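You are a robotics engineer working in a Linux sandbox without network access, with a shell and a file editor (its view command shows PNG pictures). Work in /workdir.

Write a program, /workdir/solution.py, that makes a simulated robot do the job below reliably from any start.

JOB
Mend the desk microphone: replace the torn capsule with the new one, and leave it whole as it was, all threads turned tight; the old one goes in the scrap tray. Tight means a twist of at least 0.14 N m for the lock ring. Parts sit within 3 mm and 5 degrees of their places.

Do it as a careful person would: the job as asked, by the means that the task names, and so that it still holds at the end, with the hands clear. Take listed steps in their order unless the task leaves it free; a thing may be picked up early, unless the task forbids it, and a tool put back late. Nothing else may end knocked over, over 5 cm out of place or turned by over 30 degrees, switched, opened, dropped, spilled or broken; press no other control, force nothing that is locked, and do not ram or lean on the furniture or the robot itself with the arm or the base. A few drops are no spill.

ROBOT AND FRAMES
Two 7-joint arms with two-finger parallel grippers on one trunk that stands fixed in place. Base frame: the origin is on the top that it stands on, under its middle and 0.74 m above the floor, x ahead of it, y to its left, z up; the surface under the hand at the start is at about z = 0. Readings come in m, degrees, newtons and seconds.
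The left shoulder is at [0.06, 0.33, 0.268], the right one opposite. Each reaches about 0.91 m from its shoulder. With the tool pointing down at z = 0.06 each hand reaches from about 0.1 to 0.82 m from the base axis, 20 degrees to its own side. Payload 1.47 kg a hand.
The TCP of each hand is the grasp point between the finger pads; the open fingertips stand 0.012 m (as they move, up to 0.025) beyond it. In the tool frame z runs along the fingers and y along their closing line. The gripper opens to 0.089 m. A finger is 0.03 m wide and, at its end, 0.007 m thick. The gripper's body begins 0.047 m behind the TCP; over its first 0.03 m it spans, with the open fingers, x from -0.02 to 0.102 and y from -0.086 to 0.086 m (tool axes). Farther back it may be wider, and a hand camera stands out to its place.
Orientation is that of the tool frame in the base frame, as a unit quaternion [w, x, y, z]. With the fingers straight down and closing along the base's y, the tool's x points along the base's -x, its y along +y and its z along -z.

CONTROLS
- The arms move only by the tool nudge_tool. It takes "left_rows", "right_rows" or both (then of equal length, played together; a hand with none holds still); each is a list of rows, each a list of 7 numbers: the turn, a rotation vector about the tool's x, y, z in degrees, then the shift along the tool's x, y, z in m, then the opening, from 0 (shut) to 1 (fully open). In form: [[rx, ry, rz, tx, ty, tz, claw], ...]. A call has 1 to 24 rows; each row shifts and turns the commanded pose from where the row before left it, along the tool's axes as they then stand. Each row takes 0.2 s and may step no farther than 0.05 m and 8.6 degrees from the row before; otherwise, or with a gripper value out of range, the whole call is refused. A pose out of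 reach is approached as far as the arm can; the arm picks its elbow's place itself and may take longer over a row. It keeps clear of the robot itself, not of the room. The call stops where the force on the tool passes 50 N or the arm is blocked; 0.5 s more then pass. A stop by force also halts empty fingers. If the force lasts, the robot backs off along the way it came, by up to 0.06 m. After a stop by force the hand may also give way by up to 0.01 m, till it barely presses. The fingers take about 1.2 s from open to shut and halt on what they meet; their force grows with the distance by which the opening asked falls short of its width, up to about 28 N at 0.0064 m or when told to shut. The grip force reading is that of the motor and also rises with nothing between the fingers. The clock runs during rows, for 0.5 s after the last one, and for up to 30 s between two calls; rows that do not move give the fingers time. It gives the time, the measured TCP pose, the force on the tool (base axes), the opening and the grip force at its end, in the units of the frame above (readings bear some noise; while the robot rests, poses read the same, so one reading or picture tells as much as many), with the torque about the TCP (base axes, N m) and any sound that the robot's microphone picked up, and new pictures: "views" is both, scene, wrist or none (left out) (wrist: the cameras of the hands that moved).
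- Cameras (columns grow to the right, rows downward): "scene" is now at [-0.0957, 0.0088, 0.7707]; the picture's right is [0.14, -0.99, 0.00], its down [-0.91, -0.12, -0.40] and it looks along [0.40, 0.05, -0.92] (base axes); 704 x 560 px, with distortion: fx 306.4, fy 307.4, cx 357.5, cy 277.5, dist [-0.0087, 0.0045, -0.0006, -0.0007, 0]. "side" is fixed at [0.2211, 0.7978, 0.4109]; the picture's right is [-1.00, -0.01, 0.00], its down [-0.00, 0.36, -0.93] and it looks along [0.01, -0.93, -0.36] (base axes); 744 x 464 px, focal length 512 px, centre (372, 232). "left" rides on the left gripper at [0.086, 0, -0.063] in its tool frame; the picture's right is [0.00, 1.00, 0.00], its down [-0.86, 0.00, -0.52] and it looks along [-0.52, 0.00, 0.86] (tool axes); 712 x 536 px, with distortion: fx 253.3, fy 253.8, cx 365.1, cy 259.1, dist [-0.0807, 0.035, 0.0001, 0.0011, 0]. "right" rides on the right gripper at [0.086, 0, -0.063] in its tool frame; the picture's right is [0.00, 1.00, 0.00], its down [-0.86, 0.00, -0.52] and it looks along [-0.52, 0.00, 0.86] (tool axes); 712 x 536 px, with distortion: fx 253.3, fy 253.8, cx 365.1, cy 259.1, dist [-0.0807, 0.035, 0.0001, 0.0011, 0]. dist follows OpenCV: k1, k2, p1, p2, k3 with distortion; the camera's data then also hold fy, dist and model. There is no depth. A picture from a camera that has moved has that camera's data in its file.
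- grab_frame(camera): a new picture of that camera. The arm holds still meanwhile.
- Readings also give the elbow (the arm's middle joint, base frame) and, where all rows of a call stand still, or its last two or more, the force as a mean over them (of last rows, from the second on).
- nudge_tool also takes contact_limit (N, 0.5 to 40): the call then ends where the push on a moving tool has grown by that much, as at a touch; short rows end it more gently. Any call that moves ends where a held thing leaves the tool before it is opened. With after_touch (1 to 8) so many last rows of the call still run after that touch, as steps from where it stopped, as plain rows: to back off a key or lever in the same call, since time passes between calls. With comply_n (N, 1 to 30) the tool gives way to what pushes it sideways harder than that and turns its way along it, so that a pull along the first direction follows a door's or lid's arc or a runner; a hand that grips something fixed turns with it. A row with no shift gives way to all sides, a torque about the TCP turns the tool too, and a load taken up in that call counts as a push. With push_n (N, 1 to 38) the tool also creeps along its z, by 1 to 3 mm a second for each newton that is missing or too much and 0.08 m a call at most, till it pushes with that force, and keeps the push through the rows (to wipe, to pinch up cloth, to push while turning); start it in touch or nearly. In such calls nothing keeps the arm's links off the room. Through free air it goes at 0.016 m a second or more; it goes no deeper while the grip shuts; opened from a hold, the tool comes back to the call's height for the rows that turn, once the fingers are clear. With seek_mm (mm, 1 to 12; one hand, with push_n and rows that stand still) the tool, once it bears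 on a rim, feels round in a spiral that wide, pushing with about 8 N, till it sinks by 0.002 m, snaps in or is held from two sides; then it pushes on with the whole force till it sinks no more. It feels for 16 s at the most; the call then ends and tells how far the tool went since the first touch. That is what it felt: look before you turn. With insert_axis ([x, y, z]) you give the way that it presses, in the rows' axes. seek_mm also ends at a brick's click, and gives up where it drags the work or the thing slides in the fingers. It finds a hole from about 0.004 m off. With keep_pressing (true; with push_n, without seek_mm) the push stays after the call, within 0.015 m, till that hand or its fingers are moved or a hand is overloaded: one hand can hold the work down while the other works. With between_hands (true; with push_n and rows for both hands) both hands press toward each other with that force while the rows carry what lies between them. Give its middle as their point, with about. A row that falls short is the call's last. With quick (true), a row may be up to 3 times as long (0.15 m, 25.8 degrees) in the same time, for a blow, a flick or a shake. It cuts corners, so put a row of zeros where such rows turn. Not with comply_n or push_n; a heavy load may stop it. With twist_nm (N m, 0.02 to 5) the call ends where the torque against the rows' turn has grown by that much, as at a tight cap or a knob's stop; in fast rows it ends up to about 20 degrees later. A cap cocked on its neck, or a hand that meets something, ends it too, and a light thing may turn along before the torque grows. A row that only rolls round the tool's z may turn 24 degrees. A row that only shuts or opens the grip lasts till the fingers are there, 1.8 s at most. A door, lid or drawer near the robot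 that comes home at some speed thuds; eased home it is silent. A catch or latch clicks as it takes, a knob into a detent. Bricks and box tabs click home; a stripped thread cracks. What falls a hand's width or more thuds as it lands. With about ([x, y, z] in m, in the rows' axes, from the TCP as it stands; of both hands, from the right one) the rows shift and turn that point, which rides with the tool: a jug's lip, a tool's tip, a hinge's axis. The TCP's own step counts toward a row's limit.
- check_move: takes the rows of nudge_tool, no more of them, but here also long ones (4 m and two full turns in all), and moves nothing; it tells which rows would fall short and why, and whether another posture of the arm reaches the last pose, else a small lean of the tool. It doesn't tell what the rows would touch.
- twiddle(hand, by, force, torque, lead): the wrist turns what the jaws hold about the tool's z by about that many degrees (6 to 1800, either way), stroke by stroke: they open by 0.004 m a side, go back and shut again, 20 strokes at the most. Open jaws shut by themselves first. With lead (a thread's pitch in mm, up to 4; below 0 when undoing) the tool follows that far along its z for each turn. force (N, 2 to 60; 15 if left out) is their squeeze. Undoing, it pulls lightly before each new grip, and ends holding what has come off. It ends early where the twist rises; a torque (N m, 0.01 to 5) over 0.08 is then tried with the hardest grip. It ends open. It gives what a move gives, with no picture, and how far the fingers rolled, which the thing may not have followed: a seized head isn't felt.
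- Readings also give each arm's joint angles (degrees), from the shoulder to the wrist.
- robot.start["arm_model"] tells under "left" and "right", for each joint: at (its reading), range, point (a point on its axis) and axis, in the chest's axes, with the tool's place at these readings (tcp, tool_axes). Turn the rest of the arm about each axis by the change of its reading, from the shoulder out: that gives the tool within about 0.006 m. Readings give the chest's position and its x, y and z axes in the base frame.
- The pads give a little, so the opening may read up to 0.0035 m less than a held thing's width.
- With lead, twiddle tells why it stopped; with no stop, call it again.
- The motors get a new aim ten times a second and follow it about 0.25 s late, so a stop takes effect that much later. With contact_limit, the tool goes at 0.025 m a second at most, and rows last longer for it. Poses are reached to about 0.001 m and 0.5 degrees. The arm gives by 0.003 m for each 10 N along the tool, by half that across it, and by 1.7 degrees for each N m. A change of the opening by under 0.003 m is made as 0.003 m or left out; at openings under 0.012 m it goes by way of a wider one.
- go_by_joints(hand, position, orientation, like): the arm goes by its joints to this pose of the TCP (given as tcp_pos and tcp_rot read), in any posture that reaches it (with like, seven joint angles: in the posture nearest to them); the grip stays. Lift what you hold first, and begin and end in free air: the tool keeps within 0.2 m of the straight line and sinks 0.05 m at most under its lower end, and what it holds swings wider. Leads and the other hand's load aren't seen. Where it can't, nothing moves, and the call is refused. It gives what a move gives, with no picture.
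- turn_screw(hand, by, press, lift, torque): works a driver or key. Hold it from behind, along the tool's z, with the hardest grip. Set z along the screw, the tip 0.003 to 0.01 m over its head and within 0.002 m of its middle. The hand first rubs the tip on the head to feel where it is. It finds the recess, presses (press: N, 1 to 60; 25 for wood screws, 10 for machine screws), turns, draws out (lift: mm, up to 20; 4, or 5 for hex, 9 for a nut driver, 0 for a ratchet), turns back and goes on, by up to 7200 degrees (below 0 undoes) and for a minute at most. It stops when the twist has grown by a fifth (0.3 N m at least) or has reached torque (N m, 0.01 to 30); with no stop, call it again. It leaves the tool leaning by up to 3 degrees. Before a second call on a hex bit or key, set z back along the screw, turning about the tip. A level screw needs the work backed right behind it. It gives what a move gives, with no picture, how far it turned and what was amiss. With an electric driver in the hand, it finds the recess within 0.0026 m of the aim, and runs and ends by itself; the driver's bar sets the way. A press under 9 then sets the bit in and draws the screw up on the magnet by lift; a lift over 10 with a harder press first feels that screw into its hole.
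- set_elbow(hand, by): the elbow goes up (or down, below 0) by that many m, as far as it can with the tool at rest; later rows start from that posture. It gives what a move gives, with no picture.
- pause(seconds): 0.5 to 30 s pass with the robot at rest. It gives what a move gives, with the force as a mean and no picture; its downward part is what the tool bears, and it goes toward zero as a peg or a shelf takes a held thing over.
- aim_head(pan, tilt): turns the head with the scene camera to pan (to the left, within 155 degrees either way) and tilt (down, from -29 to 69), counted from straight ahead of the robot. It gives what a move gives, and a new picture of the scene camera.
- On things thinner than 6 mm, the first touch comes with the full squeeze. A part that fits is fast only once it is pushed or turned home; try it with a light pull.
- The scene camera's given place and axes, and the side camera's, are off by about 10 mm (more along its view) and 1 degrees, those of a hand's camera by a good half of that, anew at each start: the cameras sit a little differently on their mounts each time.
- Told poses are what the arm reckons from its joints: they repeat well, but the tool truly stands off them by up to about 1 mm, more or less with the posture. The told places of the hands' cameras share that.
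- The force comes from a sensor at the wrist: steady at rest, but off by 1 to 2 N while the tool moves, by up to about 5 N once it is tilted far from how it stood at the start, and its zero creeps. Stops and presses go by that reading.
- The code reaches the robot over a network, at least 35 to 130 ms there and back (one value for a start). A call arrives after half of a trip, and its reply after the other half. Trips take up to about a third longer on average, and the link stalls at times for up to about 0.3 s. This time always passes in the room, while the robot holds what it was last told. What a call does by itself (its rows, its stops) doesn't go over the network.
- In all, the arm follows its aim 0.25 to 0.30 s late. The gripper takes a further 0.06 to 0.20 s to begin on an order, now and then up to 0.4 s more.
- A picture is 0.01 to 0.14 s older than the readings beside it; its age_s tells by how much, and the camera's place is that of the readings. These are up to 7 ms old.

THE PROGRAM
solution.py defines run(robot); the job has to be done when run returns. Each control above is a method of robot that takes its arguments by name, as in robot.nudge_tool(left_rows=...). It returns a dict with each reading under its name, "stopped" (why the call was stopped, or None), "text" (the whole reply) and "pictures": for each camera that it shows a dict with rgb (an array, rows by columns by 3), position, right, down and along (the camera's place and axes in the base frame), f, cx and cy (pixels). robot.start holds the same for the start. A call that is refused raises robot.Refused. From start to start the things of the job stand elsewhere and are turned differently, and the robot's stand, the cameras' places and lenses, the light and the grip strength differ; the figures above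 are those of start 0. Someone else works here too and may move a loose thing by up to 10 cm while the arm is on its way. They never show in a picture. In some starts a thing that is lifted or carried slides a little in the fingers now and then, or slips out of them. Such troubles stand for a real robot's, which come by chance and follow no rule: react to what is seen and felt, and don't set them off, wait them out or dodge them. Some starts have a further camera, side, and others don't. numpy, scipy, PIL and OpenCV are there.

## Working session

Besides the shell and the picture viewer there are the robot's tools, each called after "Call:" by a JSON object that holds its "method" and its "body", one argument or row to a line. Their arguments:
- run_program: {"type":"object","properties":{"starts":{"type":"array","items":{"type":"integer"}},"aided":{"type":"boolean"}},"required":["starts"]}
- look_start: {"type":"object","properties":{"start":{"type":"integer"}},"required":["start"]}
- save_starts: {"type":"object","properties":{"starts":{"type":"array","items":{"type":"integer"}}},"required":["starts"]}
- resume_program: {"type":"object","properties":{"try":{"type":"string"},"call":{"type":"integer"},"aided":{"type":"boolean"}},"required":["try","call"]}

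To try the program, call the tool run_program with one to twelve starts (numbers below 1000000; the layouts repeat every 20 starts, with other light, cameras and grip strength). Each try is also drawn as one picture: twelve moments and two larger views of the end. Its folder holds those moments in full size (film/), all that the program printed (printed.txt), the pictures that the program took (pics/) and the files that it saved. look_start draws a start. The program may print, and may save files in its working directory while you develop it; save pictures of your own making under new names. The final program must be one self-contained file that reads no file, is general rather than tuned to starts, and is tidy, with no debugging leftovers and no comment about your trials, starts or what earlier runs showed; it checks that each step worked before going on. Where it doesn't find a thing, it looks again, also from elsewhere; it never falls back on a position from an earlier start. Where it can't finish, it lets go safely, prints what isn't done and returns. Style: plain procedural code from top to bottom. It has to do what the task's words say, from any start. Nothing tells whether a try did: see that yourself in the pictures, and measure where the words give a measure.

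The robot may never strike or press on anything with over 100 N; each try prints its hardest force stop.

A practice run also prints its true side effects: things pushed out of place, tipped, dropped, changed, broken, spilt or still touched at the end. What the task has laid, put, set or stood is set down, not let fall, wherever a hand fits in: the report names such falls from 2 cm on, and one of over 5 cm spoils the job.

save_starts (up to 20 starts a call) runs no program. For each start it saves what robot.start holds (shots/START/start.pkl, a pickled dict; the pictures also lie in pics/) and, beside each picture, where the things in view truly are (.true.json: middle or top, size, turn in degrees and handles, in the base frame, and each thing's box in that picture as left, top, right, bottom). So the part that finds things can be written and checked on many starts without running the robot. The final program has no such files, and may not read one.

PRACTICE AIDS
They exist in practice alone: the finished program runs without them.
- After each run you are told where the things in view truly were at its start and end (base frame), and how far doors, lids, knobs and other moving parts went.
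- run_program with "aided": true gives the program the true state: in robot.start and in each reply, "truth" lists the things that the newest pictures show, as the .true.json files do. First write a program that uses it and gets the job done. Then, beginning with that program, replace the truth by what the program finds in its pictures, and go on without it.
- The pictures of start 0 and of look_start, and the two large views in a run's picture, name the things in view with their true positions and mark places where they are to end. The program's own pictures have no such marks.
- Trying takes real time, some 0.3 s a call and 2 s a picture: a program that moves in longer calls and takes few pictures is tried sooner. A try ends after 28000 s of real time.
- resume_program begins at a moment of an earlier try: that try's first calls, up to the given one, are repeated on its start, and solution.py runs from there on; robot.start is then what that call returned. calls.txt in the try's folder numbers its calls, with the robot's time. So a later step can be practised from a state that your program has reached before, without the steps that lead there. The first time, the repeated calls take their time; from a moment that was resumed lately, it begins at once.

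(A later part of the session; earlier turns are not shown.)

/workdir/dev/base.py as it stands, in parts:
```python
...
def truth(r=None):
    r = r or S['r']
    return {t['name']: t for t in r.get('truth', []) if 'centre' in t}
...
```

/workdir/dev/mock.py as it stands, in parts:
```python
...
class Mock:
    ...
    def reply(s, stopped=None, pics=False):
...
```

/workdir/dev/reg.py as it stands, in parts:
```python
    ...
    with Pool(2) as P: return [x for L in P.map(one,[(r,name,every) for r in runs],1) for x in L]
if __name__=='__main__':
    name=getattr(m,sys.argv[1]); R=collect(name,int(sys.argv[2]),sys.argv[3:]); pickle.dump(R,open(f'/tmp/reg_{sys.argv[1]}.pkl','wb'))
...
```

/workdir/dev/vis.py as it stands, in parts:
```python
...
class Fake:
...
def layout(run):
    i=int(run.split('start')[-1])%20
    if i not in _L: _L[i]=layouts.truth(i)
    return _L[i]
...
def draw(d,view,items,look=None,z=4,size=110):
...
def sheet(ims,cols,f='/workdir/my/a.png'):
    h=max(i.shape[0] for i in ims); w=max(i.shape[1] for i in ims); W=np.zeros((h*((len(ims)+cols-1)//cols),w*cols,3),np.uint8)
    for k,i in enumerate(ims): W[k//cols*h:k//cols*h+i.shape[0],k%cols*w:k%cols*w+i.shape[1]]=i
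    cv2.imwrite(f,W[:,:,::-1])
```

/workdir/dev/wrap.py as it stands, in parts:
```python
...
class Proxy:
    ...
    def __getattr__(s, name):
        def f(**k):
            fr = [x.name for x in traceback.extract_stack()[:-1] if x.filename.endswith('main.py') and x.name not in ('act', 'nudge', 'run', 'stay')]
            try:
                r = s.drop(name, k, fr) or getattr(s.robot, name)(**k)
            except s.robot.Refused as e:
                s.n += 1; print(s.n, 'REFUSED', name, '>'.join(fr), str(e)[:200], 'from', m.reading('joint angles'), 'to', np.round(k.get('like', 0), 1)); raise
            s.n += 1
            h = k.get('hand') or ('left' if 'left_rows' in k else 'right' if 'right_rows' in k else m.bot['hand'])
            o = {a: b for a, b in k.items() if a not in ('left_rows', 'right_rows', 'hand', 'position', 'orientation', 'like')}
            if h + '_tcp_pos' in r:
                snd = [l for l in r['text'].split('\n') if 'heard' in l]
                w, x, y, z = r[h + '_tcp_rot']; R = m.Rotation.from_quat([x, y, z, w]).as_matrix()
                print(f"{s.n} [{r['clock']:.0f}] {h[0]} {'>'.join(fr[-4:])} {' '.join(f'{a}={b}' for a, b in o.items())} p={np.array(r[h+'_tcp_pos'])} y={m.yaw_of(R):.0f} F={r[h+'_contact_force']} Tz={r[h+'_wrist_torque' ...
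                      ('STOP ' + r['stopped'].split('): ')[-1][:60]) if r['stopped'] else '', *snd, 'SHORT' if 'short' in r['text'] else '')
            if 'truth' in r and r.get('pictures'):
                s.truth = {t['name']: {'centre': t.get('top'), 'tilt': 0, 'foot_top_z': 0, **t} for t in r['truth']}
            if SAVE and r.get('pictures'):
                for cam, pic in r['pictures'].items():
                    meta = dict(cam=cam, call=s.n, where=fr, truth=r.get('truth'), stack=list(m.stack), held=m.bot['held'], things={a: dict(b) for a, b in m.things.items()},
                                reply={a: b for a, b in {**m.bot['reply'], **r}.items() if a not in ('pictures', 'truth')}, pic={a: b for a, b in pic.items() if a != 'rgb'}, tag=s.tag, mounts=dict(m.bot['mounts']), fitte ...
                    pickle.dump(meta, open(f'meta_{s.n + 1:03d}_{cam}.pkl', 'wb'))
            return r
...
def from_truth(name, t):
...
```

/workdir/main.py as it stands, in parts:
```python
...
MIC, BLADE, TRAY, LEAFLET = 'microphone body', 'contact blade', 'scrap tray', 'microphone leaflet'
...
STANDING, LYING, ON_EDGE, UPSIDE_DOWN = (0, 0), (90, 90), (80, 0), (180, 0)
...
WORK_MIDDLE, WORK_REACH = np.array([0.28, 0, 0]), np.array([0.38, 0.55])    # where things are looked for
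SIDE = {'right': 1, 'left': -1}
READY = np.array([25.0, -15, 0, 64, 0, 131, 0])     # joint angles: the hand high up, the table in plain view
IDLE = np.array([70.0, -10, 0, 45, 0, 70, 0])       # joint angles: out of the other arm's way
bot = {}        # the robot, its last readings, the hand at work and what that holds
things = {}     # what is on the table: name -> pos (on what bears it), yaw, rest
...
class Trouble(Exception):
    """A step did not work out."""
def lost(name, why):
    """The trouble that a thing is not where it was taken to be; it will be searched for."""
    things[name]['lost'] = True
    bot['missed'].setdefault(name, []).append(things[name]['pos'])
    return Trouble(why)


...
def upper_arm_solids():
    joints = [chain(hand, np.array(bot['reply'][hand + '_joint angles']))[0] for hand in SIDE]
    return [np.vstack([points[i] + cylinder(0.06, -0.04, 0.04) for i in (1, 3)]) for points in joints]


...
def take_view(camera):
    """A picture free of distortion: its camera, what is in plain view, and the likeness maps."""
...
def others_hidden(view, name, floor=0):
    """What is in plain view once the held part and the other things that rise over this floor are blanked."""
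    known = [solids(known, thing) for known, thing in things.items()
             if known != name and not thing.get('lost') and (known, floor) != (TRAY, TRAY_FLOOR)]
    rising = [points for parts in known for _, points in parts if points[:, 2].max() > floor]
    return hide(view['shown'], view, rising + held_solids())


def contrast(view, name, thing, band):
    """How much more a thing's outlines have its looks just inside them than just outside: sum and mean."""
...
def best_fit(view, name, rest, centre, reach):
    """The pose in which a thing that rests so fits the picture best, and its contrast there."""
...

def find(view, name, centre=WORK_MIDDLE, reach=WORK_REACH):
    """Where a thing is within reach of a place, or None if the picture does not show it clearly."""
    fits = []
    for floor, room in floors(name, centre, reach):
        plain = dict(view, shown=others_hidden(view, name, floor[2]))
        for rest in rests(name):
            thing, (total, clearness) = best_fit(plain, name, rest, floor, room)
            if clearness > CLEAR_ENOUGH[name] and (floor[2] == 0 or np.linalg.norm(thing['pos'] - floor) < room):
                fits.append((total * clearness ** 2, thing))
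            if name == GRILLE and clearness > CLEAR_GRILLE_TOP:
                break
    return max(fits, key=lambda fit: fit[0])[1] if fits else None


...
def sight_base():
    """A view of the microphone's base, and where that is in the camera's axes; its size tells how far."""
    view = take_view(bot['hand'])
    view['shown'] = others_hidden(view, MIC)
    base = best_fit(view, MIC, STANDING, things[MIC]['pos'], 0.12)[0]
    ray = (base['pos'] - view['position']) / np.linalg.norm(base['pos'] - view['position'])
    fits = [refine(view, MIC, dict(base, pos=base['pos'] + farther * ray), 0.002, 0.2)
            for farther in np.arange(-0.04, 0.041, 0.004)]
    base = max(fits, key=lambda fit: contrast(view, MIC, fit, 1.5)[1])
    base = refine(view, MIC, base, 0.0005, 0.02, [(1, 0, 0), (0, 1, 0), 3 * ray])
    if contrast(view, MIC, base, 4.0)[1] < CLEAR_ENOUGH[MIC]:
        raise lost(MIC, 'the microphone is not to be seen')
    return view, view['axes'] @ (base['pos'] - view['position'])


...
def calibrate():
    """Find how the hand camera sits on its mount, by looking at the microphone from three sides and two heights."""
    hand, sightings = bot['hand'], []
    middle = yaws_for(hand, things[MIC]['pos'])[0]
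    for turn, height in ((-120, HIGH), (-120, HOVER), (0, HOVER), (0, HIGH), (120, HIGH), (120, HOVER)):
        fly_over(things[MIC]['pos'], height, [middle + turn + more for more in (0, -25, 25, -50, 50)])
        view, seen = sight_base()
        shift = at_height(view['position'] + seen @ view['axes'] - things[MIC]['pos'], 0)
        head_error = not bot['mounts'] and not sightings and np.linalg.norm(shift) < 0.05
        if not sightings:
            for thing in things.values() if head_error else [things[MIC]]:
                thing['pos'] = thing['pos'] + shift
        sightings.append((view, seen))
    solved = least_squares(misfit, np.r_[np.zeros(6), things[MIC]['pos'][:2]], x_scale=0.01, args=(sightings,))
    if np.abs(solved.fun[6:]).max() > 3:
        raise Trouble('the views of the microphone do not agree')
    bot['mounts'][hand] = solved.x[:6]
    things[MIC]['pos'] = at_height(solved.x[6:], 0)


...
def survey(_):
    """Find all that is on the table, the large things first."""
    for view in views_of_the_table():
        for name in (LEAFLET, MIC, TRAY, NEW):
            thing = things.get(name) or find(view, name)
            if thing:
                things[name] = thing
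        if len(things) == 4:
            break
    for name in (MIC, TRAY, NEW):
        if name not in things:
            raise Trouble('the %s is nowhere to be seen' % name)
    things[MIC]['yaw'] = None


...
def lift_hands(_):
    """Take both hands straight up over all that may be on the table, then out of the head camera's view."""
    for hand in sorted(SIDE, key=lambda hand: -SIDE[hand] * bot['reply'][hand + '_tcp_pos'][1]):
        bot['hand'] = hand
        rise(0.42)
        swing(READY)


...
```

Call:
{"method": "run_program", "body": {
  "starts": [472,473,474,475,476,477,478,479,480,481,482,483]
}}

```text
start 472: the program ran to its end; ended at 648 s after 445 calls; force stops 0; side effects: none; picture: runs/062_start472/film.png
truly, at the start (base frame, m): microphone body middle [0.052, 0.168, 0.053], turned -72.0 degrees; mesh grille middle [0.052, 0.168, 0.119], turned -72.0 degrees; new capsule middle [0.274, 0.077, 0.007], turned -116.0 degrees; lock ring middle [0.052, 0.168, 0.085], turned -72.0 degrees; scrap tray top [0.283, 0.194, 0.003], turned 67.0 degrees; microphone leaflet middle [0.501, 0.093, 0.133], turned -94.0 degrees; scrap tray middle [0.283, 0.194, 0.013], turned 67.0 degrees; silica gel box middle [0.295, 0.77, 0.03], turned -99.0 degrees
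truly, at the end (base frame, m): microphone body middle [0.054, 0.166, 0.053], turned -69.0 degrees; mesh grille middle [0.054, 0.165, 0.119], turned -70.0 degrees; new capsule middle [0.054, 0.166, 0.117], turned -69.0 degrees; lock ring middle [0.054, 0.166, 0.085], turned -32.0 degrees; torn capsule middle [0.284, 0.192, 0.023], turned 67.0 degrees; scrap tray top [0.283, 0.195, 0.003], turned 67.0 degrees
The microphone is mended.

start 473: the program ran to its end; ended at 475 s after 276 calls; force stops 0; side effects: none; picture: runs/062_start473/film.png
truly, at the start (base frame, m): microphone body middle [0.165, -0.071, 0.053], turned -100.0 degrees; mesh grille middle [0.165, -0.071, 0.119], turned -100.0 degrees; new capsule middle [0.289, -0.315, 0.007], turned -130.0 degrees; lock ring middle [0.165, -0.071, 0.085], turned -100.0 degrees; scrap tray top [0.275, 0.18, 0.003], turned -90.0 degrees; microphone leaflet middle [0.537, -0.161, 0.133], turned -78.0 degrees; scrap tray middle [0.275, 0.18, 0.013], turned -90.0 degrees
truly, at the end (base frame, m): microphone body middle [0.164, -0.071, 0.053], turned -99.0 degrees; mesh grille middle [0.165, -0.072, 0.119], turned -101.0 degrees; new capsule middle [0.164, -0.071, 0.117], turned 80.0 degrees; lock ring middle [0.164, -0.071, 0.085], turned -63.0 degrees; torn capsule middle [0.277, 0.179, 0.023], turned -113.0 degrees; scrap tray top [0.276, 0.181, 0.003], turned -90.0 degrees
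The microphone is mended.

start 474: the program ran to its end; ended at 487 s after 274 calls; force stops 0; side effects: none; picture: runs/062_start474/film.png
truly, at the start (base frame, m): microphone body middle [0.142, 0.117, 0.053], turned -60.0 degrees; mesh grille middle [0.142, 0.117, 0.119], turned -60.0 degrees; new capsule middle [0.381, -0.06, 0.007], turned 1.0 degrees; lock ring middle [0.142, 0.117, 0.085], turned -60.0 degrees; scrap tray top [0.225, 0.38, 0.003], turned -90.0 degrees; microphone leaflet middle [0.448, 0.246, 0.133], turned -108.0 degrees; scrap tray middle [0.225, 0.38, 0.013], turned -90.0 degrees; silica gel box middle [0.295, 0.72, 0.03], turned -99.0 degrees
truly, at the end (base frame, m): microphone body middle [0.143, 0.11, 0.053], turned -65.0 degrees; mesh grille middle [0.143, 0.111, 0.119], turned -62.0 degrees; new capsule middle [0.143, 0.11, 0.117], turned -62.0 degrees; lock ring middle [0.143, 0.11, 0.085], turned -23.0 degrees; torn capsule middle [0.222, 0.377, 0.023], turned -73.0 degrees; scrap tray top [0.226, 0.382, 0.003], turned -90.0 degrees
The microphone is mended.

start 475: the program ran to its end; ended at 209 s after 156 calls; force stops 0; side effects: none; picture: runs/062_start475/film.png
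truly, at the start (base frame, m): microphone body middle [0.241, -0.019, 0.053], turned -143.0 degrees; mesh grille middle [0.241, -0.019, 0.119], turned -143.0 degrees; new capsule middle [0.12, -0.21, 0.007], turned -144.0 degrees; lock ring middle [0.241, -0.019, 0.085], turned -143.0 degrees; scrap tray top [0.225, 0.23, 0.003], turned -90.0 degrees; microphone leaflet middle [0.506, 0.084, 0.133], turned -90.0 degrees; scrap tray middle [0.225, 0.23, 0.013], turned -90.0 degrees
truly, at the end (base frame, m): microphone body middle [0.241, -0.019, 0.053], turned -143.0 degrees; mesh grille middle [0.241, -0.019, 0.119], turned -143.0 degrees; new capsule middle [0.12, -0.21, 0.007], turned -144.0 degrees; lock ring middle [0.241, -0.019, 0.085], turned -143.0 degrees; scrap tray top [0.225, 0.23, 0.003], turned -90.0 degrees
Could not stand the new capsule up yet: the views of the microphone do not agree.
Could not stand the new capsule up yet: the views of the microphone do not agree.
Could not stand the new capsule up yet: the views of the microphone do not agree.
Could not stand the new capsule up yet: the views of the microphone do not agree.
Could not stand the new capsule up yet: the views of the microphone do not agree.
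Could not stand the new capsule up yet: the views of the microphone do not agree.
Could not stand the new capsule up yet: the views of the microphone do not agree.
Could not stand the new capsule up yet: the views of the microphone do not agree.
Could not stand the new capsule up yet: the views of the microphone do not agree.
Could not stand the new capsule up yet: the views of the microphone do not agree.
Not done: stand the new capsule up; unscrew the lock ring; take off the grille; take off the pop screen; pull off the torn capsule; put the torn capsule in the scrap tray; fit the new capsule; put the pop screen back; put the grille back; screw the lock ring tight.

start 476: the program ran to its end; ended at 533 s after 301 calls; force stops 0; side effects: none; picture: runs/062_start476/film.png
truly, at the start (base frame, m): microphone body middle [0.211, -0.118, 0.053], turned -13.0 degrees; mesh grille middle [0.211, -0.118, 0.119], turned -13.0 degrees; new capsule middle [0.253, -0.245, 0.007], turned -19.0 degrees; lock ring middle [0.211, -0.118, 0.085], turned -13.0 degrees; scrap tray top [0.225, 0.23, 0.003], turned -90.0 degrees; microphone leaflet middle [0.469, 0.056, 0.133], turned -83.0 degrees
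truly, at the end (base frame, m): microphone body middle [0.211, -0.12, 0.053], turned -16.0 degrees; mesh grille middle [0.211, -0.12, 0.119], turned -16.0 degrees; new capsule middle [0.211, -0.12, 0.117], turned -16.0 degrees; lock ring middle [0.211, -0.12, 0.085], turned 26.0 degrees; torn capsule middle [0.226, 0.23, 0.023], turned 74.0 degrees; scrap tray top [0.225, 0.23, 0.003], turned -90.0 degrees
Could not stand the new capsule up yet: the new capsule is not where it was.
The microphone is mended.

start 477: the program ran to its end; ended at 456 s after 263 calls; force stops 0; side effects: none; picture: runs/062_start477/film.png
truly, at the start (base frame, m): microphone body middle [0.316, -0.034, 0.053], turned -40.0 degrees; mesh grille middle [0.316, -0.034, 0.119], turned -40.0 degrees; new capsule middle [0.17, 0.085, 0.007], turned 118.0 degrees; lock ring middle [0.316, -0.034, 0.085], turned -40.0 degrees; scrap tray top [0.275, 0.23, 0.003], turned -90.0 degrees; microphone leaflet middle [0.61, 0.028, 0.133], turned -90.0 degrees; scrap tray middle [0.275, 0.23, 0.013], turned -90.0 degrees
truly, at the end (base frame, m): microphone body middle [0.315, -0.035, 0.053], turned -37.0 degrees; mesh grille middle [0.315, -0.035, 0.119], turned -40.0 degrees; new capsule middle [0.315, -0.035, 0.117], turned -36.0 degrees; lock ring middle [0.315, -0.035, 0.085], turned -5.0 degrees; torn capsule middle [0.277, 0.229, 0.023], turned 69.0 degrees; scrap tray top [0.276, 0.232, 0.003], turned -90.0 degrees
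The microphone is mended.

start 478: the program ran to its end; ended at 514 s after 289 calls; force stops 0; side effects: none; picture: runs/062_start478/film.png
truly, at the start (base frame, m): microphone body middle [0.264, 0.057, 0.053], turned -118.0 degrees; mesh grille middle [0.264, 0.057, 0.119], turned -118.0 degrees; new capsule middle [0.294, -0.155, 0.007], turned -155.0 degrees; lock ring middle [0.264, 0.057, 0.085], turned -118.0 degrees; scrap tray top [0.225, 0.33, 0.003], turned -90.0 degrees; microphone leaflet middle [0.496, 0.124, 0.133], turned -92.0 degrees; scrap tray middle [0.225, 0.33, 0.013], turned -90.0 degrees
truly, at the end (base frame, m): microphone body middle [0.263, 0.056, 0.053], turned -119.0 degrees; mesh grille middle [0.263, 0.056, 0.119], turned -116.0 degrees; new capsule middle [0.263, 0.056, 0.117], turned -120.0 degrees; lock ring middle [0.263, 0.056, 0.085], turned -75.0 degrees; torn capsule middle [0.225, 0.331, 0.023], turned -104.0 degrees; scrap tray top [0.225, 0.332, 0.003], turned -90.0 degrees
Could not stand the new capsule up yet: the fingers did not close on the new capsule.
The microphone is mended.

start 479: the program ran to its end; ended at 486 s after 277 calls; force stops 0; side effects: none; picture: runs/062_start479/film.png
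truly, at the start (base frame, m): microphone body middle [0.333, -0.053, 0.053], turned -79.0 degrees; mesh grille middle [0.333, -0.053, 0.119], turned -79.0 degrees; new capsule middle [0.078, -0.129, 0.007], turned -89.0 degrees; lock ring middle [0.333, -0.053, 0.085], turned -79.0 degrees; scrap tray top [0.225, 0.13, 0.003], turned -90.0 degrees; microphone leaflet middle [0.553, -0.093, 0.133], turned -93.0 degrees; scrap tray middle [0.225, 0.13, 0.013], turned -90.0 degrees
truly, at the end (base frame, m): microphone body middle [0.333, -0.054, 0.053], turned -81.0 degrees; mesh grille middle [0.333, -0.054, 0.119], turned -78.0 degrees; new capsule middle [0.333, -0.054, 0.117], turned 101.0 degrees; lock ring middle [0.333, -0.054, 0.085], turned -41.0 degrees; torn capsule middle [0.227, 0.128, 0.023], turned -110.0 degrees; scrap tray top [0.225, 0.131, 0.003], turned -90.0 degrees
The microphone is mended.

start 480: the program ran to its end; ended at 487 s after 296 calls; force stops 0; side effects: none; picture: runs/062_start480/film.png
truly, at the start (base frame, m): microphone body middle [0.206, 0.066, 0.053], turned -37.0 degrees; mesh grille middle [0.206, 0.066, 0.119], turned -37.0 degrees; new capsule middle [0.264, -0.273, 0.007], turned -11.0 degrees; lock ring middle [0.206, 0.066, 0.085], turned -37.0 degrees; scrap tray top [0.225, 0.28, 0.003], turned -90.0 degrees; microphone leaflet middle [0.447, 0.067, 0.133], turned -82.0 degrees; scrap tray middle [0.225, 0.28, 0.013], turned -90.0 degrees
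truly, at the end (base frame, m): microphone body middle [0.205, 0.063, 0.053], turned -39.0 degrees; mesh grille middle [0.205, 0.063, 0.119], turned -37.0 degrees; new capsule middle [0.205, 0.063, 0.117], turned 142.0 degrees; lock ring middle [0.205, 0.063, 0.085], turned -3.0 degrees; torn capsule middle [0.223, 0.282, 0.023], turned -105.0 degrees; scrap tray top [0.225, 0.28, 0.003], turned -90.0 degrees
Could not stand the new capsule up yet: the microphone is not to be seen.
Could not put the pop screen back yet: the fingers met something over the pop screen.
The microphone is mended.

start 481: the program ran to its end; ended at 471 s after 280 calls; force stops 0; side effects: none; picture: runs/062_start481/film.png
truly, at the start (base frame, m): microphone body middle [0.241, 0.013, 0.053], turned -142.0 degrees; mesh grille middle [0.241, 0.013, 0.119], turned -142.0 degrees; new capsule middle [0.179, -0.162, 0.007], turned -166.0 degrees; lock ring middle [0.241, 0.013, 0.085], turned -142.0 degrees; scrap tray top [0.225, 0.28, 0.003], turned -90.0 degrees; microphone leaflet middle [0.449, 0.048, 0.133], turned -89.0 degrees; scrap tray middle [0.225, 0.28, 0.013], turned -90.0 degrees
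truly, at the end (base frame, m): microphone body middle [0.239, 0.01, 0.053], turned -145.0 degrees; mesh grille middle [0.24, 0.01, 0.119], turned -143.0 degrees; new capsule middle [0.239, 0.01, 0.117], turned -144.0 degrees; lock ring middle [0.239, 0.01, 0.085], turned -103.0 degrees; torn capsule middle [0.226, 0.277, 0.023], turned -105.0 degrees; scrap tray top [0.225, 0.281, 0.003], turned -90.0 degrees
The microphone is mended.

start 482: the program ran to its end; ended at 471 s after 274 calls; force stops 0; side effects: none; picture: runs/062_start482/film.png
truly, at the start (base frame, m): microphone body middle [0.182, -0.002, 0.053], turned -118.0 degrees; mesh grille middle [0.182, -0.002, 0.119], turned -118.0 degrees; new capsule middle [0.234, -0.296, 0.007], turned 43.0 degrees; lock ring middle [0.182, -0.002, 0.085], turned -118.0 degrees; scrap tray top [0.275, 0.23, 0.003], turned -90.0 degrees; microphone leaflet middle [0.55, 0.061, 0.133], turned -93.0 degrees; scrap tray middle [0.275, 0.23, 0.013], turned -90.0 degrees
truly, at the end (base frame, m): microphone body middle [0.181, -0.004, 0.053], turned -116.0 degrees; mesh grille middle [0.18, -0.004, 0.119], turned -121.0 degrees; new capsule middle [0.181, -0.004, 0.117], turned 65.0 degrees; lock ring middle [0.181, -0.004, 0.085], turned -84.0 degrees; torn capsule middle [0.277, 0.23, 0.023], turned -111.0 degrees; scrap tray top [0.276, 0.231, 0.003], turned -90.0 degrees
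The microphone is mended.

start 483: the program ran to its end; ended at 468 s after 277 calls; force stops 0; side effects: none; picture: runs/062_start483/film.png
truly, at the start (base frame, m): microphone body middle [0.167, -0.06, 0.053], turned -146.0 degrees; mesh grille middle [0.167, -0.06, 0.119], turned -146.0 degrees; new capsule middle [0.195, -0.207, 0.007], turned -33.0 degrees; lock ring middle [0.167, -0.06, 0.085], turned -146.0 degrees; scrap tray top [0.225, 0.33, 0.003], turned -90.0 degrees; microphone leaflet middle [0.449, 0.037, 0.133], turned -89.0 degrees; scrap tray middle [0.225, 0.33, 0.013], turned -90.0 degrees
truly, at the end (base frame, m): microphone body middle [0.167, -0.061, 0.053], turned -147.0 degrees; mesh grille middle [0.167, -0.06, 0.119], turned -145.0 degrees; new capsule middle [0.167, -0.061, 0.117], turned 32.0 degrees; lock ring middle [0.167, -0.061, 0.085], turned -109.0 degrees; torn capsule middle [0.226, 0.329, 0.023], turned -104.0 degrees; scrap tray top [0.225, 0.331, 0.003], turned -90.0 degrees
The microphone is mended.
```

```bash
cd /workdir; ls runs/062_start475/pics/*.png | sed 's/.*\///; s/.png//' | head -24 | tr '\n' ' '; cat runs/062_start475/pics/011_*.json | head -40; python3 - <<'EOF'
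from PIL import Image
import glob
fs=[f for f in sorted(glob.glob('runs/062_start475/pics/*.png')) if 'scene' not in f and '/000' not in f][:6]
W=Image.new('RGB',(3*534,2*402))
for i,n in enumerate(fs):
    W.paste(Image.open(n).resize((534,402)),(i%3*534,i//3*402))
W.save('/tmp/a475.png')
EOF
cat dev/vis.py | head -40
```

```text
000_left 000_right 000_scene 000_side 006_scene 007_scene 011_right 013_right 016_right 018_right 020_right 023_right 028_right 030_right 033_right 035_right 037_right 040_right 046_right 048_right 051_right 053_right 055_right 058_right {"position": [0.2877, -0.1051, 0.3642], "right": [-0.8812, -0.4726, 0.0012], "down": [-0.404, 0.7544, 0.5174], "along": [-0.2454, 0.4555, -0.8557], "f": 253.3, "cx": 365.1, "cy": 259.1, "fy": 253.8, "dist": [-0.0807, 0.035, 0.0001, 0.0011, 0], "model": "radial", "age_s": 0.081}"""Offline harness: replay saved pictures through main's vision."""
import sys,glob,pickle,time; sys.path.insert(0,'/workdir/dev'); import data,layouts,wrap,numpy as np,cv2; m=layouts.m
class Fake:
    def __init__(s,d): s.d=d
    def grab_frame(s,camera): return {'pictures':{camera:s.d['pic']}}
_L={}
def layout(run):
    i=int(run.split('start')[-1])%20
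    if i not in _L: _L[i]=layouts.truth(i)
    return _L[i]
layouts.setup(0); m.bot.update(mounts={},failed=[],missed={},fallen=set())
def state(d,things=True):
    m.bot.update(robot=Fake(d),reply=d['reply'],held=d['held'],hand=d['cam'] if d['cam']!='scene' else 'right')
    m.things.clear(); m.stack[:]=d['stack']
    if things: m.things.update({a:{'rest':m.LYING if b.get('lying') else m.STANDING,**b} for a,b in d['things'].items()})
def draw(d,view,items,look=None,z=4,size=110):
    p=d['pic']; K=np.array([[p['f'],0,p['cx']],[0,p['fy'],p['cy']],[0,0,1]])
    im=cv2.undistort(p['rgb'],K,np.array(p['dist']))
    if look: im=cv2.cvtColor((255*view[look]).astype(np.uint8),cv2.COLOR_GRAY2RGB)
    im=(im*(.6+.4*view['shown'][...,None])).astype(np.uint8)
    o=np.zeros(2,int)
    if size:
        c=m.project(view,np.vstack([p for _,p in m.solids(*items[0])][-1]).mean(0)); o=np.clip((c-size/2).astype(int),0,np.array(im.shape[1::-1])-size); im=im[o[1]:o[1]+size,o[0]:o[0]+size]
    im=cv2.resize(im,None,fx=z,fy=z,interpolation=cv2.INTER_CUBIC)
    for n,t in items:
        for look,pts in m.solids(n,t): cv2.polylines(im,[((m.outline(view,pts)-o+.5)*z-.5).round().astype(np.int32)],True,(0,255,255) if look else (255,0,255),1)
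    return im
def sheet(ims,cols,f='/workdir/my/a.png'):
    h=max(i.shape[0] for i in ims); w=max(i.shape[1] for i in ims); W=np.zeros((h*((len(ims)+cols-1)//cols),w*cols,3),np.uint8)
    for k,i in enumerate(ims): W[k//cols*h:k//cols*h+i.shape[0],k%cols*w:k%cols*w+i.shape[1]]=i
    cv2.imwrite(f,W[:,:,::-1])
```

View /tmp/a475.png

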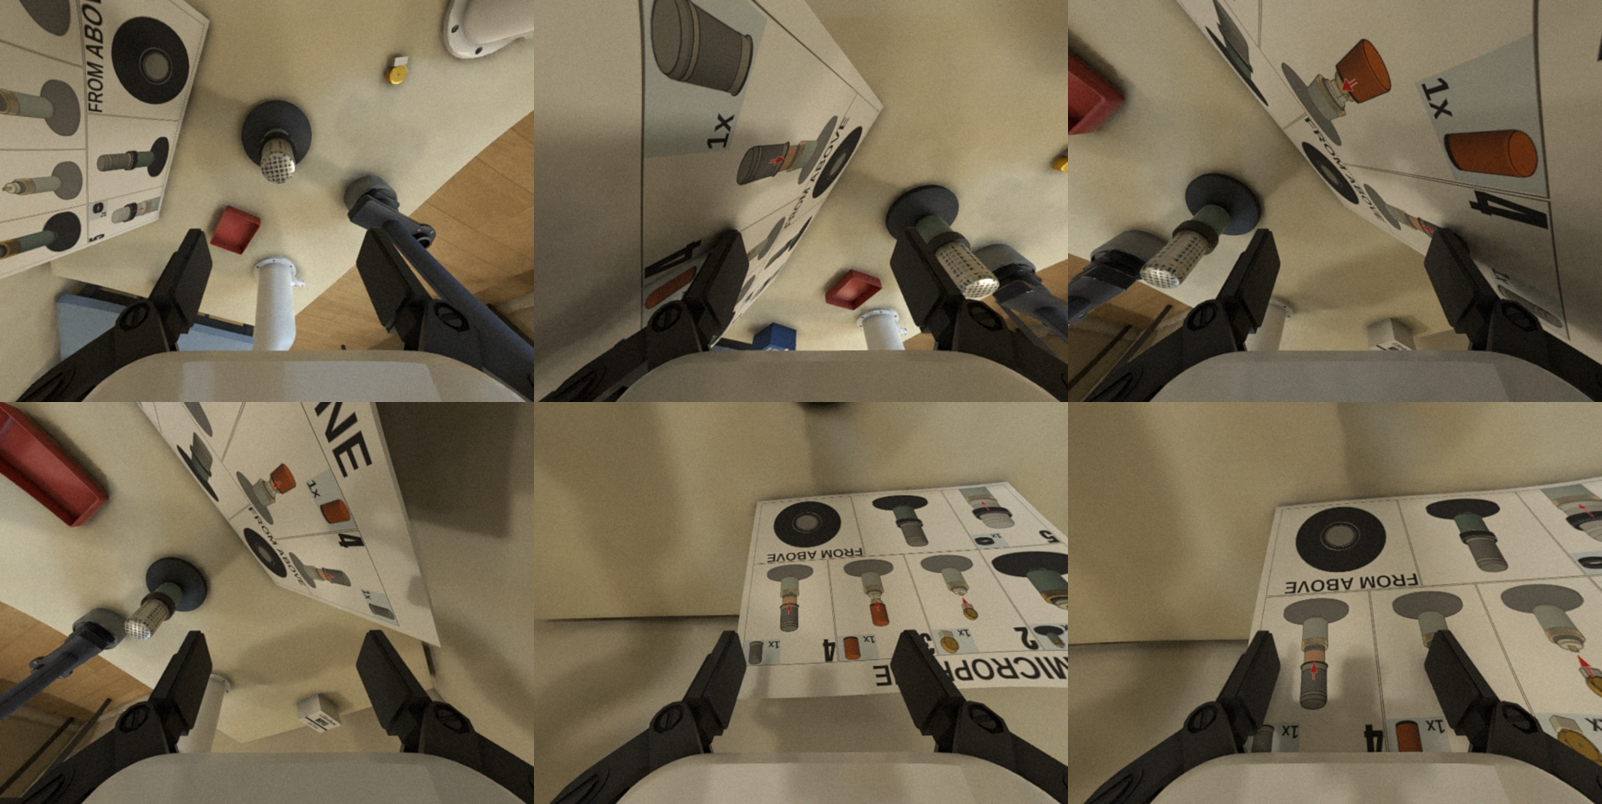

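```bash
cd /workdir && cat > dev/replay.py <<'EOF'
"""Offline: survey + first sighting from the pictures of an unaided run. usage: replay.py RUN"""
import sys,glob,json; sys.path.insert(0,'/workdir/dev'); from vis import *
from PIL import Image
def pic(f):
    p=json.load(open(f[:-4]+'.json')); p['rgb']=np.array(Image.open(f).convert('RGB')); return p
def load(f):
    cam=f.split('_')[-1][:-4]; p=pic(f); reply={h+'_joint angles':m.READY for h in m.SIDE}
    if cam in m.SIDE:
        A=np.array([p[k] for k in ('right','down','along')]); B=np.array([[0,1,0],[-.857,0,-.516],[-.516,0,.857]])
        R=m.Rotation.from_matrix(A.T@B); x,y,z,w=R.as_quat()
        reply.update({cam+'_tcp_pos':np.array(p['position'])-R.apply([.086,0,-.063]),cam+'_tcp_rot':[w,x,y,z],cam+'_opening':.089})
    d=dict(cam=cam,pic=p,reply=reply,held=None); m.bot.update(robot=Fake(d),reply=reply,held=None,hand=cam if cam in m.SIDE else 'right'); return d
if __name__=='__main__':
    run=sys.argv[1]; fs=[f for f in sorted(glob.glob(f'runs/{run}/pics/*.png')) if '/000' not in f]; T=layout(run)
    print({n:(T[n]['centre'],T[n]['yaw']) for n in (m.MIC,m.LEAFLET)}, wrap.from_truth(m.LEAFLET,T[m.LEAFLET]))
    m.things.clear(); ims=[]
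    sc=[f for f in fs if 'scene' in f]; d=load(sc[0]); view=m.take_view('scene')
    for n in (m.LEAFLET,m.MIC,m.TRAY,m.NEW):
        print(n,m.best_fit(dict(view,shown=m.others_hidden(view,n)),n,m.STANDING,m.WORK_MIDDLE,m.WORK_REACH)); t=m.find(view,n)
        if t: m.things[n]=t
    ims.append(draw(d,view,list(m.things.items()),z=1,size=0)); ims.append(draw(d,view,list(m.things.items()),'pale',z=1,size=0))
    d=load([f for f in fs if 'scene' not in f][0]); view=m.take_view(d['cam']); view['shown']=m.others_hidden(view,m.MIC)
    b=m.best_fit(view,m.MIC,m.STANDING,m.things[m.MIC]['pos'],.12); print(b); print(m.best_fit(view,m.MIC,m.STANDING,m.things[m.MIC]['pos'],.02))
    ims.append(draw(d,view,[(m.MIC,b[0])],z=1,size=0)); ims.append(draw(d,view,[(m.MIC,b[0])],'dark',z=1,size=0)); sheet(ims,2)
EOF
python3 dev/replay.py 062_start475
```

```text
{'microphone body': ([0.241, -0.019, 0.053], -143.0), 'microphone leaflet': ([0.506, 0.084, 0.133], -90.0)} {'pos': array([0.4095, 0.084 , 0.    ]), 'yaw': -90.0, 'rest': (0, 0)}Traceback (most recent call last):
  File "/workdir/dev/replay.py", line 17, in <module>
    sc=[f for f in fs if 'scene' in f]; d=load(sc[0]); view=m.take_view('scene')
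                                                            ~~~~~~~~~~~^^^^^^^^^
  File "/workdir/main.py", line 610, in take_view
    bare = sample(others_hidden(view, None), pixels) > 0.9
                  ~~~~~~~~~~~~~^^^^^^^^^^^^
  File "/workdir/main.py", line 620, in others_hidden
    return hide(view['shown'], view, rising + held_solids())
                                              ~~~~~~~~~~~^^
  File "/workdir/main.py", line 516, in held_solids
    held, (p, R) = bot['held'], pose()
                                ~~~~^^
  File "/workdir/main.py", line 276, in pose
    w, x, y, z = reading('tcp_rot')
                 ~~~~~~~^^^^^^^^^^^
  File "/workdir/main.py", line 272, in reading
    return np.array(bot['reply'][bot['hand'] + '_' + name], float)
                    ~~~~~~~~~~~~^^^^^^^^^^^^^^^^^^^^^^^^^^
KeyError: 'right_tcp_rot'
```

View /workdir/my/a.png

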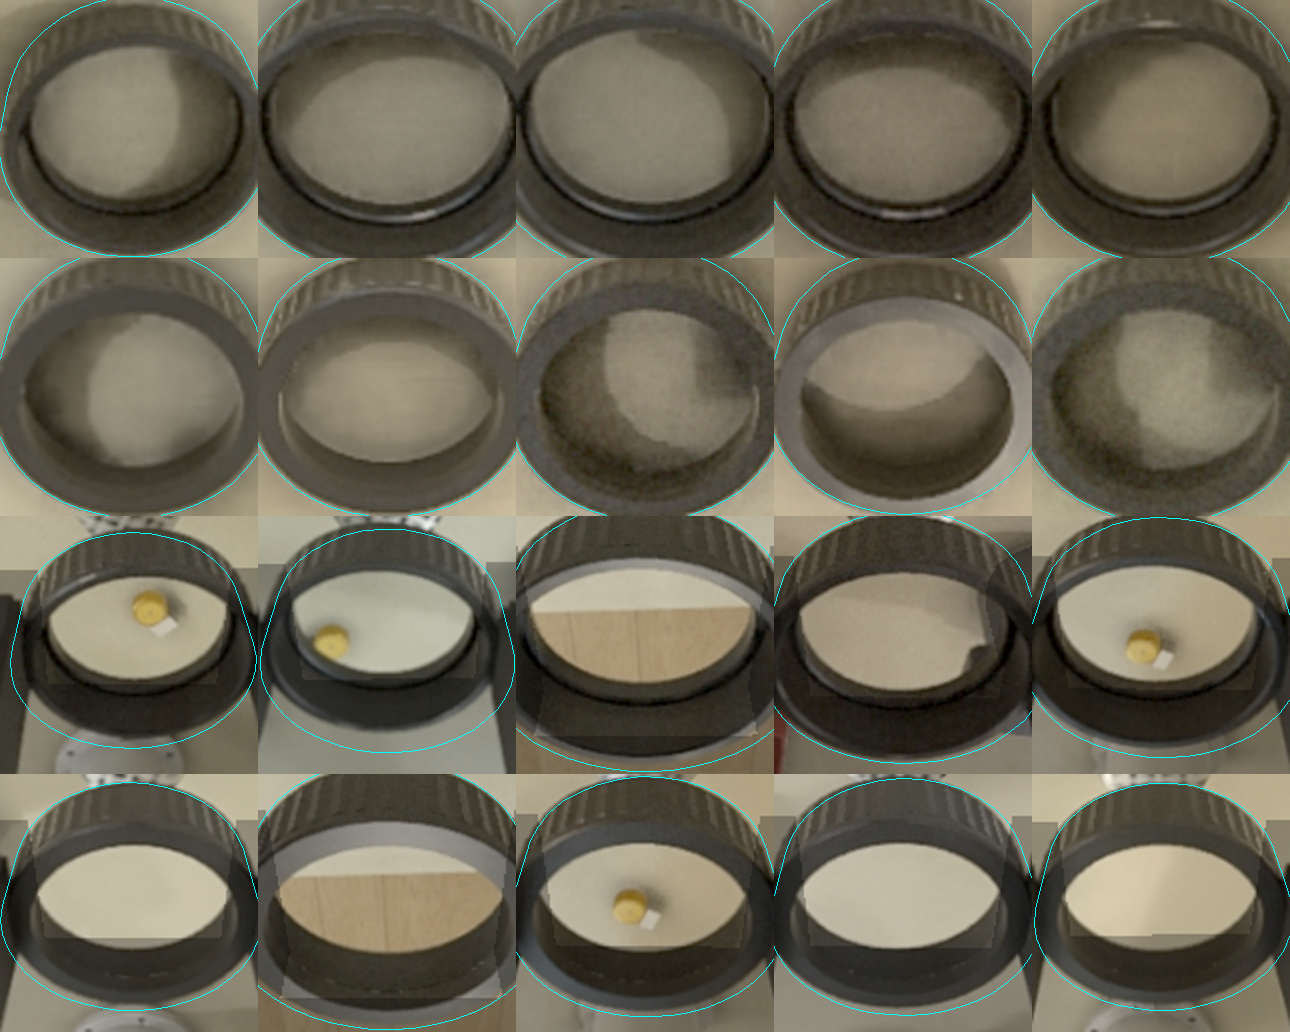

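```bash
cd /workdir && sed -i "s/reply={h+'_joint angles':m.READY for h in m.SIDE}/reply={h+'_joint angles':m.READY for h in m.SIDE}; reply.update(right_tcp_pos=[.29,-.22,.6],right_tcp_rot=[0,0,1,0])/" dev/replay.py && python3 dev/replay.py 062_start475
```

```text
{'microphone body': ([0.241, -0.019, 0.053], -143.0), 'microphone leaflet': ([0.506, 0.084, 0.133], -90.0)} {'pos': array([0.4095, 0.084 , 0.    ]), 'yaw': -90.0, 'rest': (0, 0)}
microphone leaflet ({'pos': array([0.0255, 0.214 , 0.    ]), 'yaw': np.float64(90.37434940815203), 'rest': (0, 0)}, (np.float64(170.55852344115382), np.float64(0.29583738694326667)))
microphone body ({'pos': array([ 0.2456, -0.029 ,  0.    ]), 'yaw': np.float64(0.0), 'rest': (0, 0)}, (np.float64(44.96160362118645), np.float64(0.376012995557304)))
scrap tray ({'pos': array([0.2268, 0.2221, 0.    ]), 'yaw': np.float64(92.05999232528698), 'rest': (0, 0)}, (np.float64(89.53405070451367), np.float64(0.5500795534128646)))
new capsule ({'pos': array([ 0.1174, -0.2129,  0.    ]), 'yaw': np.float64(37.97548055383769), 'rest': (0, 0)}, (np.float64(25.516785104984734), np.float64(0.7608120087303196)))
({'pos': array([ 0.4852, -0.0405,  0.    ]), 'yaw': np.float64(0.0), 'rest': (0, 0)}, (np.float64(119.21824498272163), np.float64(0.5135892848039899)))
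({'pos': array([ 0.2396, -0.0256,  0.    ]), 'yaw': np.float64(0.0), 'rest': (0, 0)}, (np.float64(68.0608391928954), np.float64(0.30117298521395663)))
```

View /workdir/my/a.png

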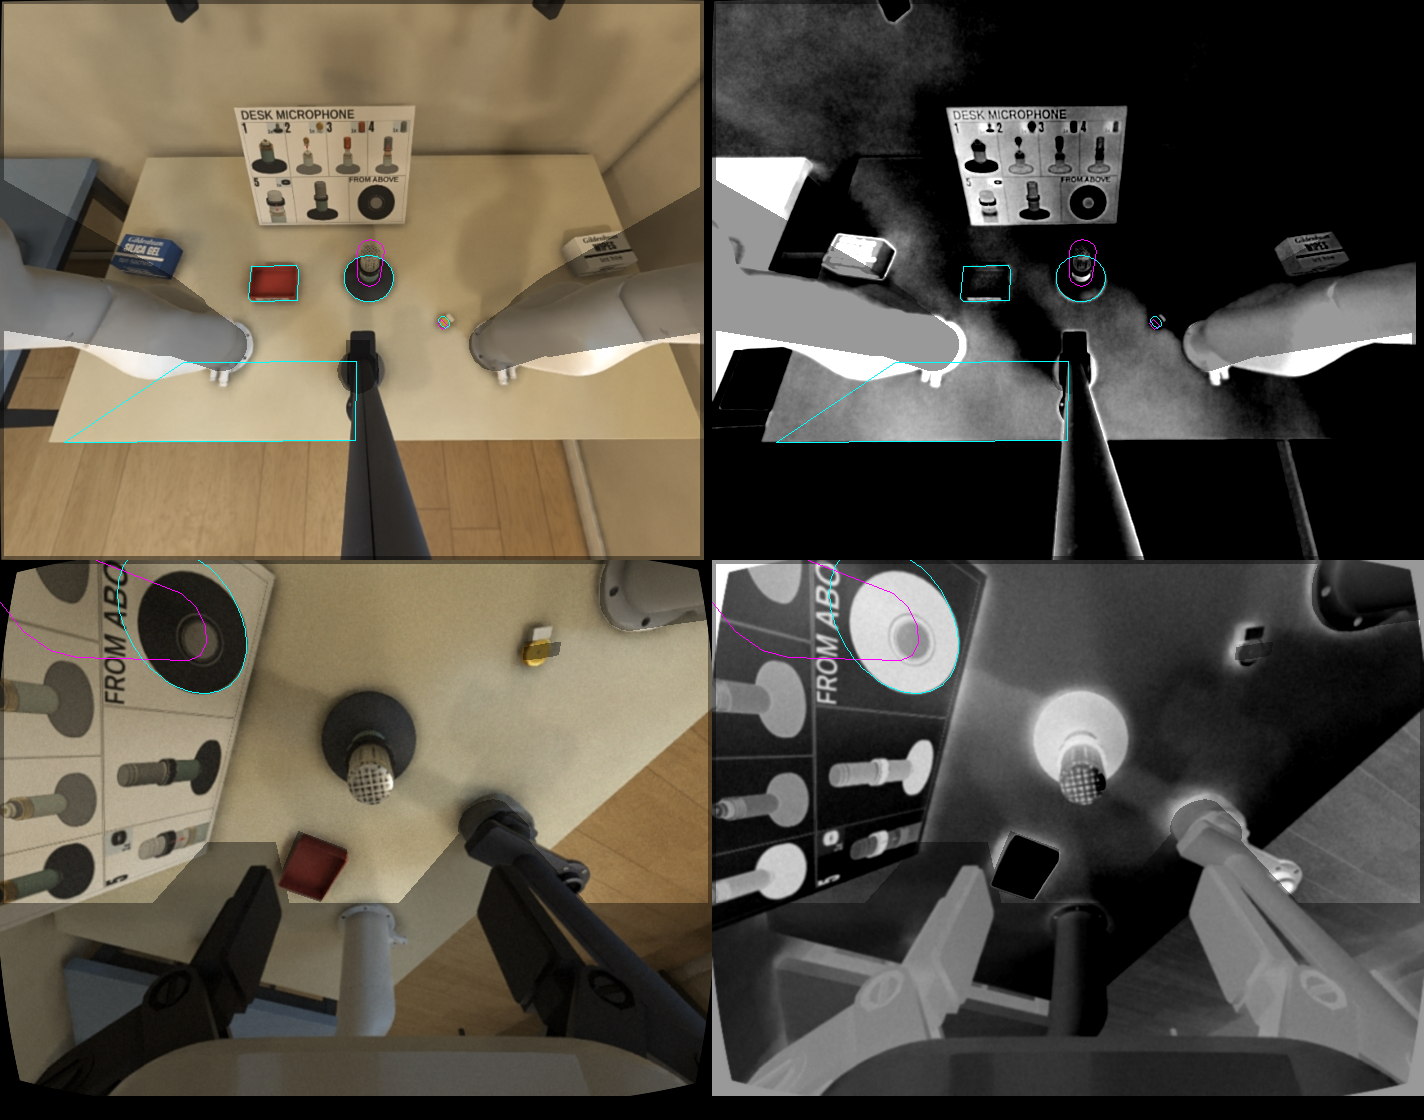

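```bash
cd /workdir && cat > dev/leaf.py <<'EOF'
"""Offline: the survey's first head picture of every saved run."""
import sys,glob,os,json; sys.path.insert(0,'/workdir/dev'); from replay import *
from multiprocessing import Pool
def files():
    seen=set(); out=[]
    for r in sorted(glob.glob('runs/0[3-9]*_start*'),reverse=True):
        s=r.split('start')[-1]; fs=sorted(glob.glob(r+'/pics/00[5-9]_scene.png'))
        if s in seen or not fs or int(r[5:8])<35: continue
        if abs(json.load(open(fs[0][:-4]+'.json'))['right'][0])>.05: continue
        seen.add(s); out.append(fs[0])
    return out
def one(f):
    run=f.split('/')[1]; T=layout(run); m.things.clear(); load(f); view=m.take_view('scene'); out={}
    for n in NAMES:
        t=FIND(view,n)
        if t:
            m.things[n]=t; g=wrap.from_truth(n,T[n]); per=360 if n==m.LEAFLET else 180
            out[n]=(1000*np.linalg.norm(t['pos']-g['pos']),abs((t['yaw']-g['yaw']+per/2)%per-per/2)*(n!=m.MIC),m.contrast(view,n,t,4.0)[1])
        else: out[n]=None
    return run,out
NAMES=[m.LEAFLET]; FIND=m.find
def report(R):
    for n in NAMES:
        E=np.array([o[n] for r,o in R if o[n]]); print(n,len(R),'found',len(E),'err pct 50/90/100',np.percentile(E[:,0],[50,90,100]).round(),'yaw',np.percentile(E[:,1],[50,90,100]).round(),'clear 0/5/50',np.percentile(E[:,2],[0,5,50]).round(2))
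        for r,o in R:
            if not o[n] or o[n][0]>40 or o[n][1]>15: print('  ',r,o[n] and np.round(o[n],2))
if __name__=='__main__':
    with Pool(2) as P: report(P.map(one,files(),4))
EOF
time timeout 570 python3 dev/leaf.py; python3 - <<'EOF'
import sys; sys.path.insert(0,'/workdir/dev'); import layouts,wrap
m=wrap.m
for i in range(20):
    t=wrap.from_truth(m.LEAFLET,layouts.truth(i)[m.LEAFLET]); print(t['pos'][:2].round(2),t['yaw'],end='; ')
EOF
```

```text
microphone leaflet 185 found 185 err pct 50/90/100 [ 16.  30. 405.] yaw [  1.   2. 180.] clear 0/5/50 [0.29 0.38 0.58]
   062_start480 [384.64 173.27   0.33]
   062_start475 [405.45 179.63   0.29]
   058_start464 [50.02  0.17  0.56]
   051_start326 [52.22  0.3   0.42]
   037_start92 [48.79  1.07  0.52]
   036_start63 [54.12  0.56  0.49]
[0.35 0.05] -82.0; [0.35 0.05] -89.0; [0.45 0.07] -93.0; [0.35 0.04] -89.0; [ 0.46 -0.1 ] -107.0; [0.41 0.1 ] -90.0; [ 0.4 -0.2] -73.0; [0.39 0.14] -90.0; [0.38 0.06] -99.0; [ 0.46 -0.22] -87.0; [ 0.36 -0.  ] -81.0; [0.49 0.05] -94.0; [0.4 0.1] -94.0; [ 0.44 -0.18] -78.0; [0.36 0.28] -108.0; [0.41 0.08] -90.0; [0.37 0.04] -83.0; [0.51 0.03] -90.0; [0.4  0.13] -92.0; [ 0.46 -0.09] -93.0; 
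real	0m16.308s
user	0m28.170s
sys	0m2.314s
```

```bash
cd /workdir && python3 - <<'EOF'
s=open('main.py').read()
def rep(a,b):
    global s
    assert s.count(a)==1,(a,s.count(a))
    s=s.replace(a,b)
rep('''SIDE = {'right': 1, 'left': -1}
''','''BEYOND_THE_WORK = np.array([0.5, 0, 0]), np.array([0.1, 0.4])               # the same for the leaflet
SIDE = {'right': 1, 'left': -1}
''')
rep('''            thing = things.get(name) or find(view, name)
''','''            region = BEYOND_THE_WORK if name == LEAFLET else (WORK_MIDDLE, WORK_REACH)
            thing = things.get(name) or find(view, name, *region)
''')
rep('''def find(view, name, centre=WORK_MIDDLE, reach=WORK_REACH):
''','''def find(view, name, centre, reach):
''')
rep('''    base = best_fit(view, MIC, STANDING, things[MIC]['pos'], 0.12)[0]
''','''    base = best_fit(view, MIC, STANDING, things[MIC]['pos'], 0.04)[0]
''')
rep('''        raise Trouble('the views of the microphone do not agree')
''','''        raise lost(MIC, 'the views of the microphone do not agree')
''')
rep('''    """Find all that is on the table, the large things first."""
''','''    """Find all that is on the table, the large things first; the leaflet's pictures could pass for the others."""
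''')
open('main.py','w').write(s)
s=open('dev/leaf.py').read()
s=s.replace("NAMES=[m.LEAFLET]; FIND=m.find","NAMES=[m.LEAFLET,m.MIC,m.TRAY,m.NEW]\ndef FIND(view,n): return m.find(view,n,*(m.BEYOND_THE_WORK if n==m.LEAFLET else (m.WORK_MIDDLE,m.WORK_REACH)))")
open('dev/leaf.py','w').write(s)
EOF
grep -n "find(" main.py; awk 'length>120' main.py; time timeout 570 python3 dev/leaf.py | cut -c1-170 | head -70
```

```text
722:def find(view, name, centre, reach):
739:    thing = find(take_view(bot['hand']), name, before['pos'], 0.12)
865:            thing = things.get(name) or find(view, name, *region)
886:            yield find(dict(view, shown=hide(view['shown'], view, empty)), name, centre, reach)multiprocessing.pool.RemoteTraceback: 
"""
Traceback (most recent call last):
  File "/workdir/dev/leaf.py", line 17, in one
    m.things[n]=t; g=wrap.from_truth(n,T[n]); per=360 if n==m.LEAFLET else 180
                                       ~^^^
KeyError: 'scrap tray'
"""

The above exception was the direct cause of the following exception:

Traceback (most recent call last):
  File "/workdir/dev/leaf.py", line 29, in <module>
    with Pool(2) as P: report(P.map(one,files(),4))
                              ~~~~~^^^^^^^^^^^^^^^
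KeyError: 'scrap tray'

real	0m55.402s
user	1m45.341s
sys	0m2.154s
```

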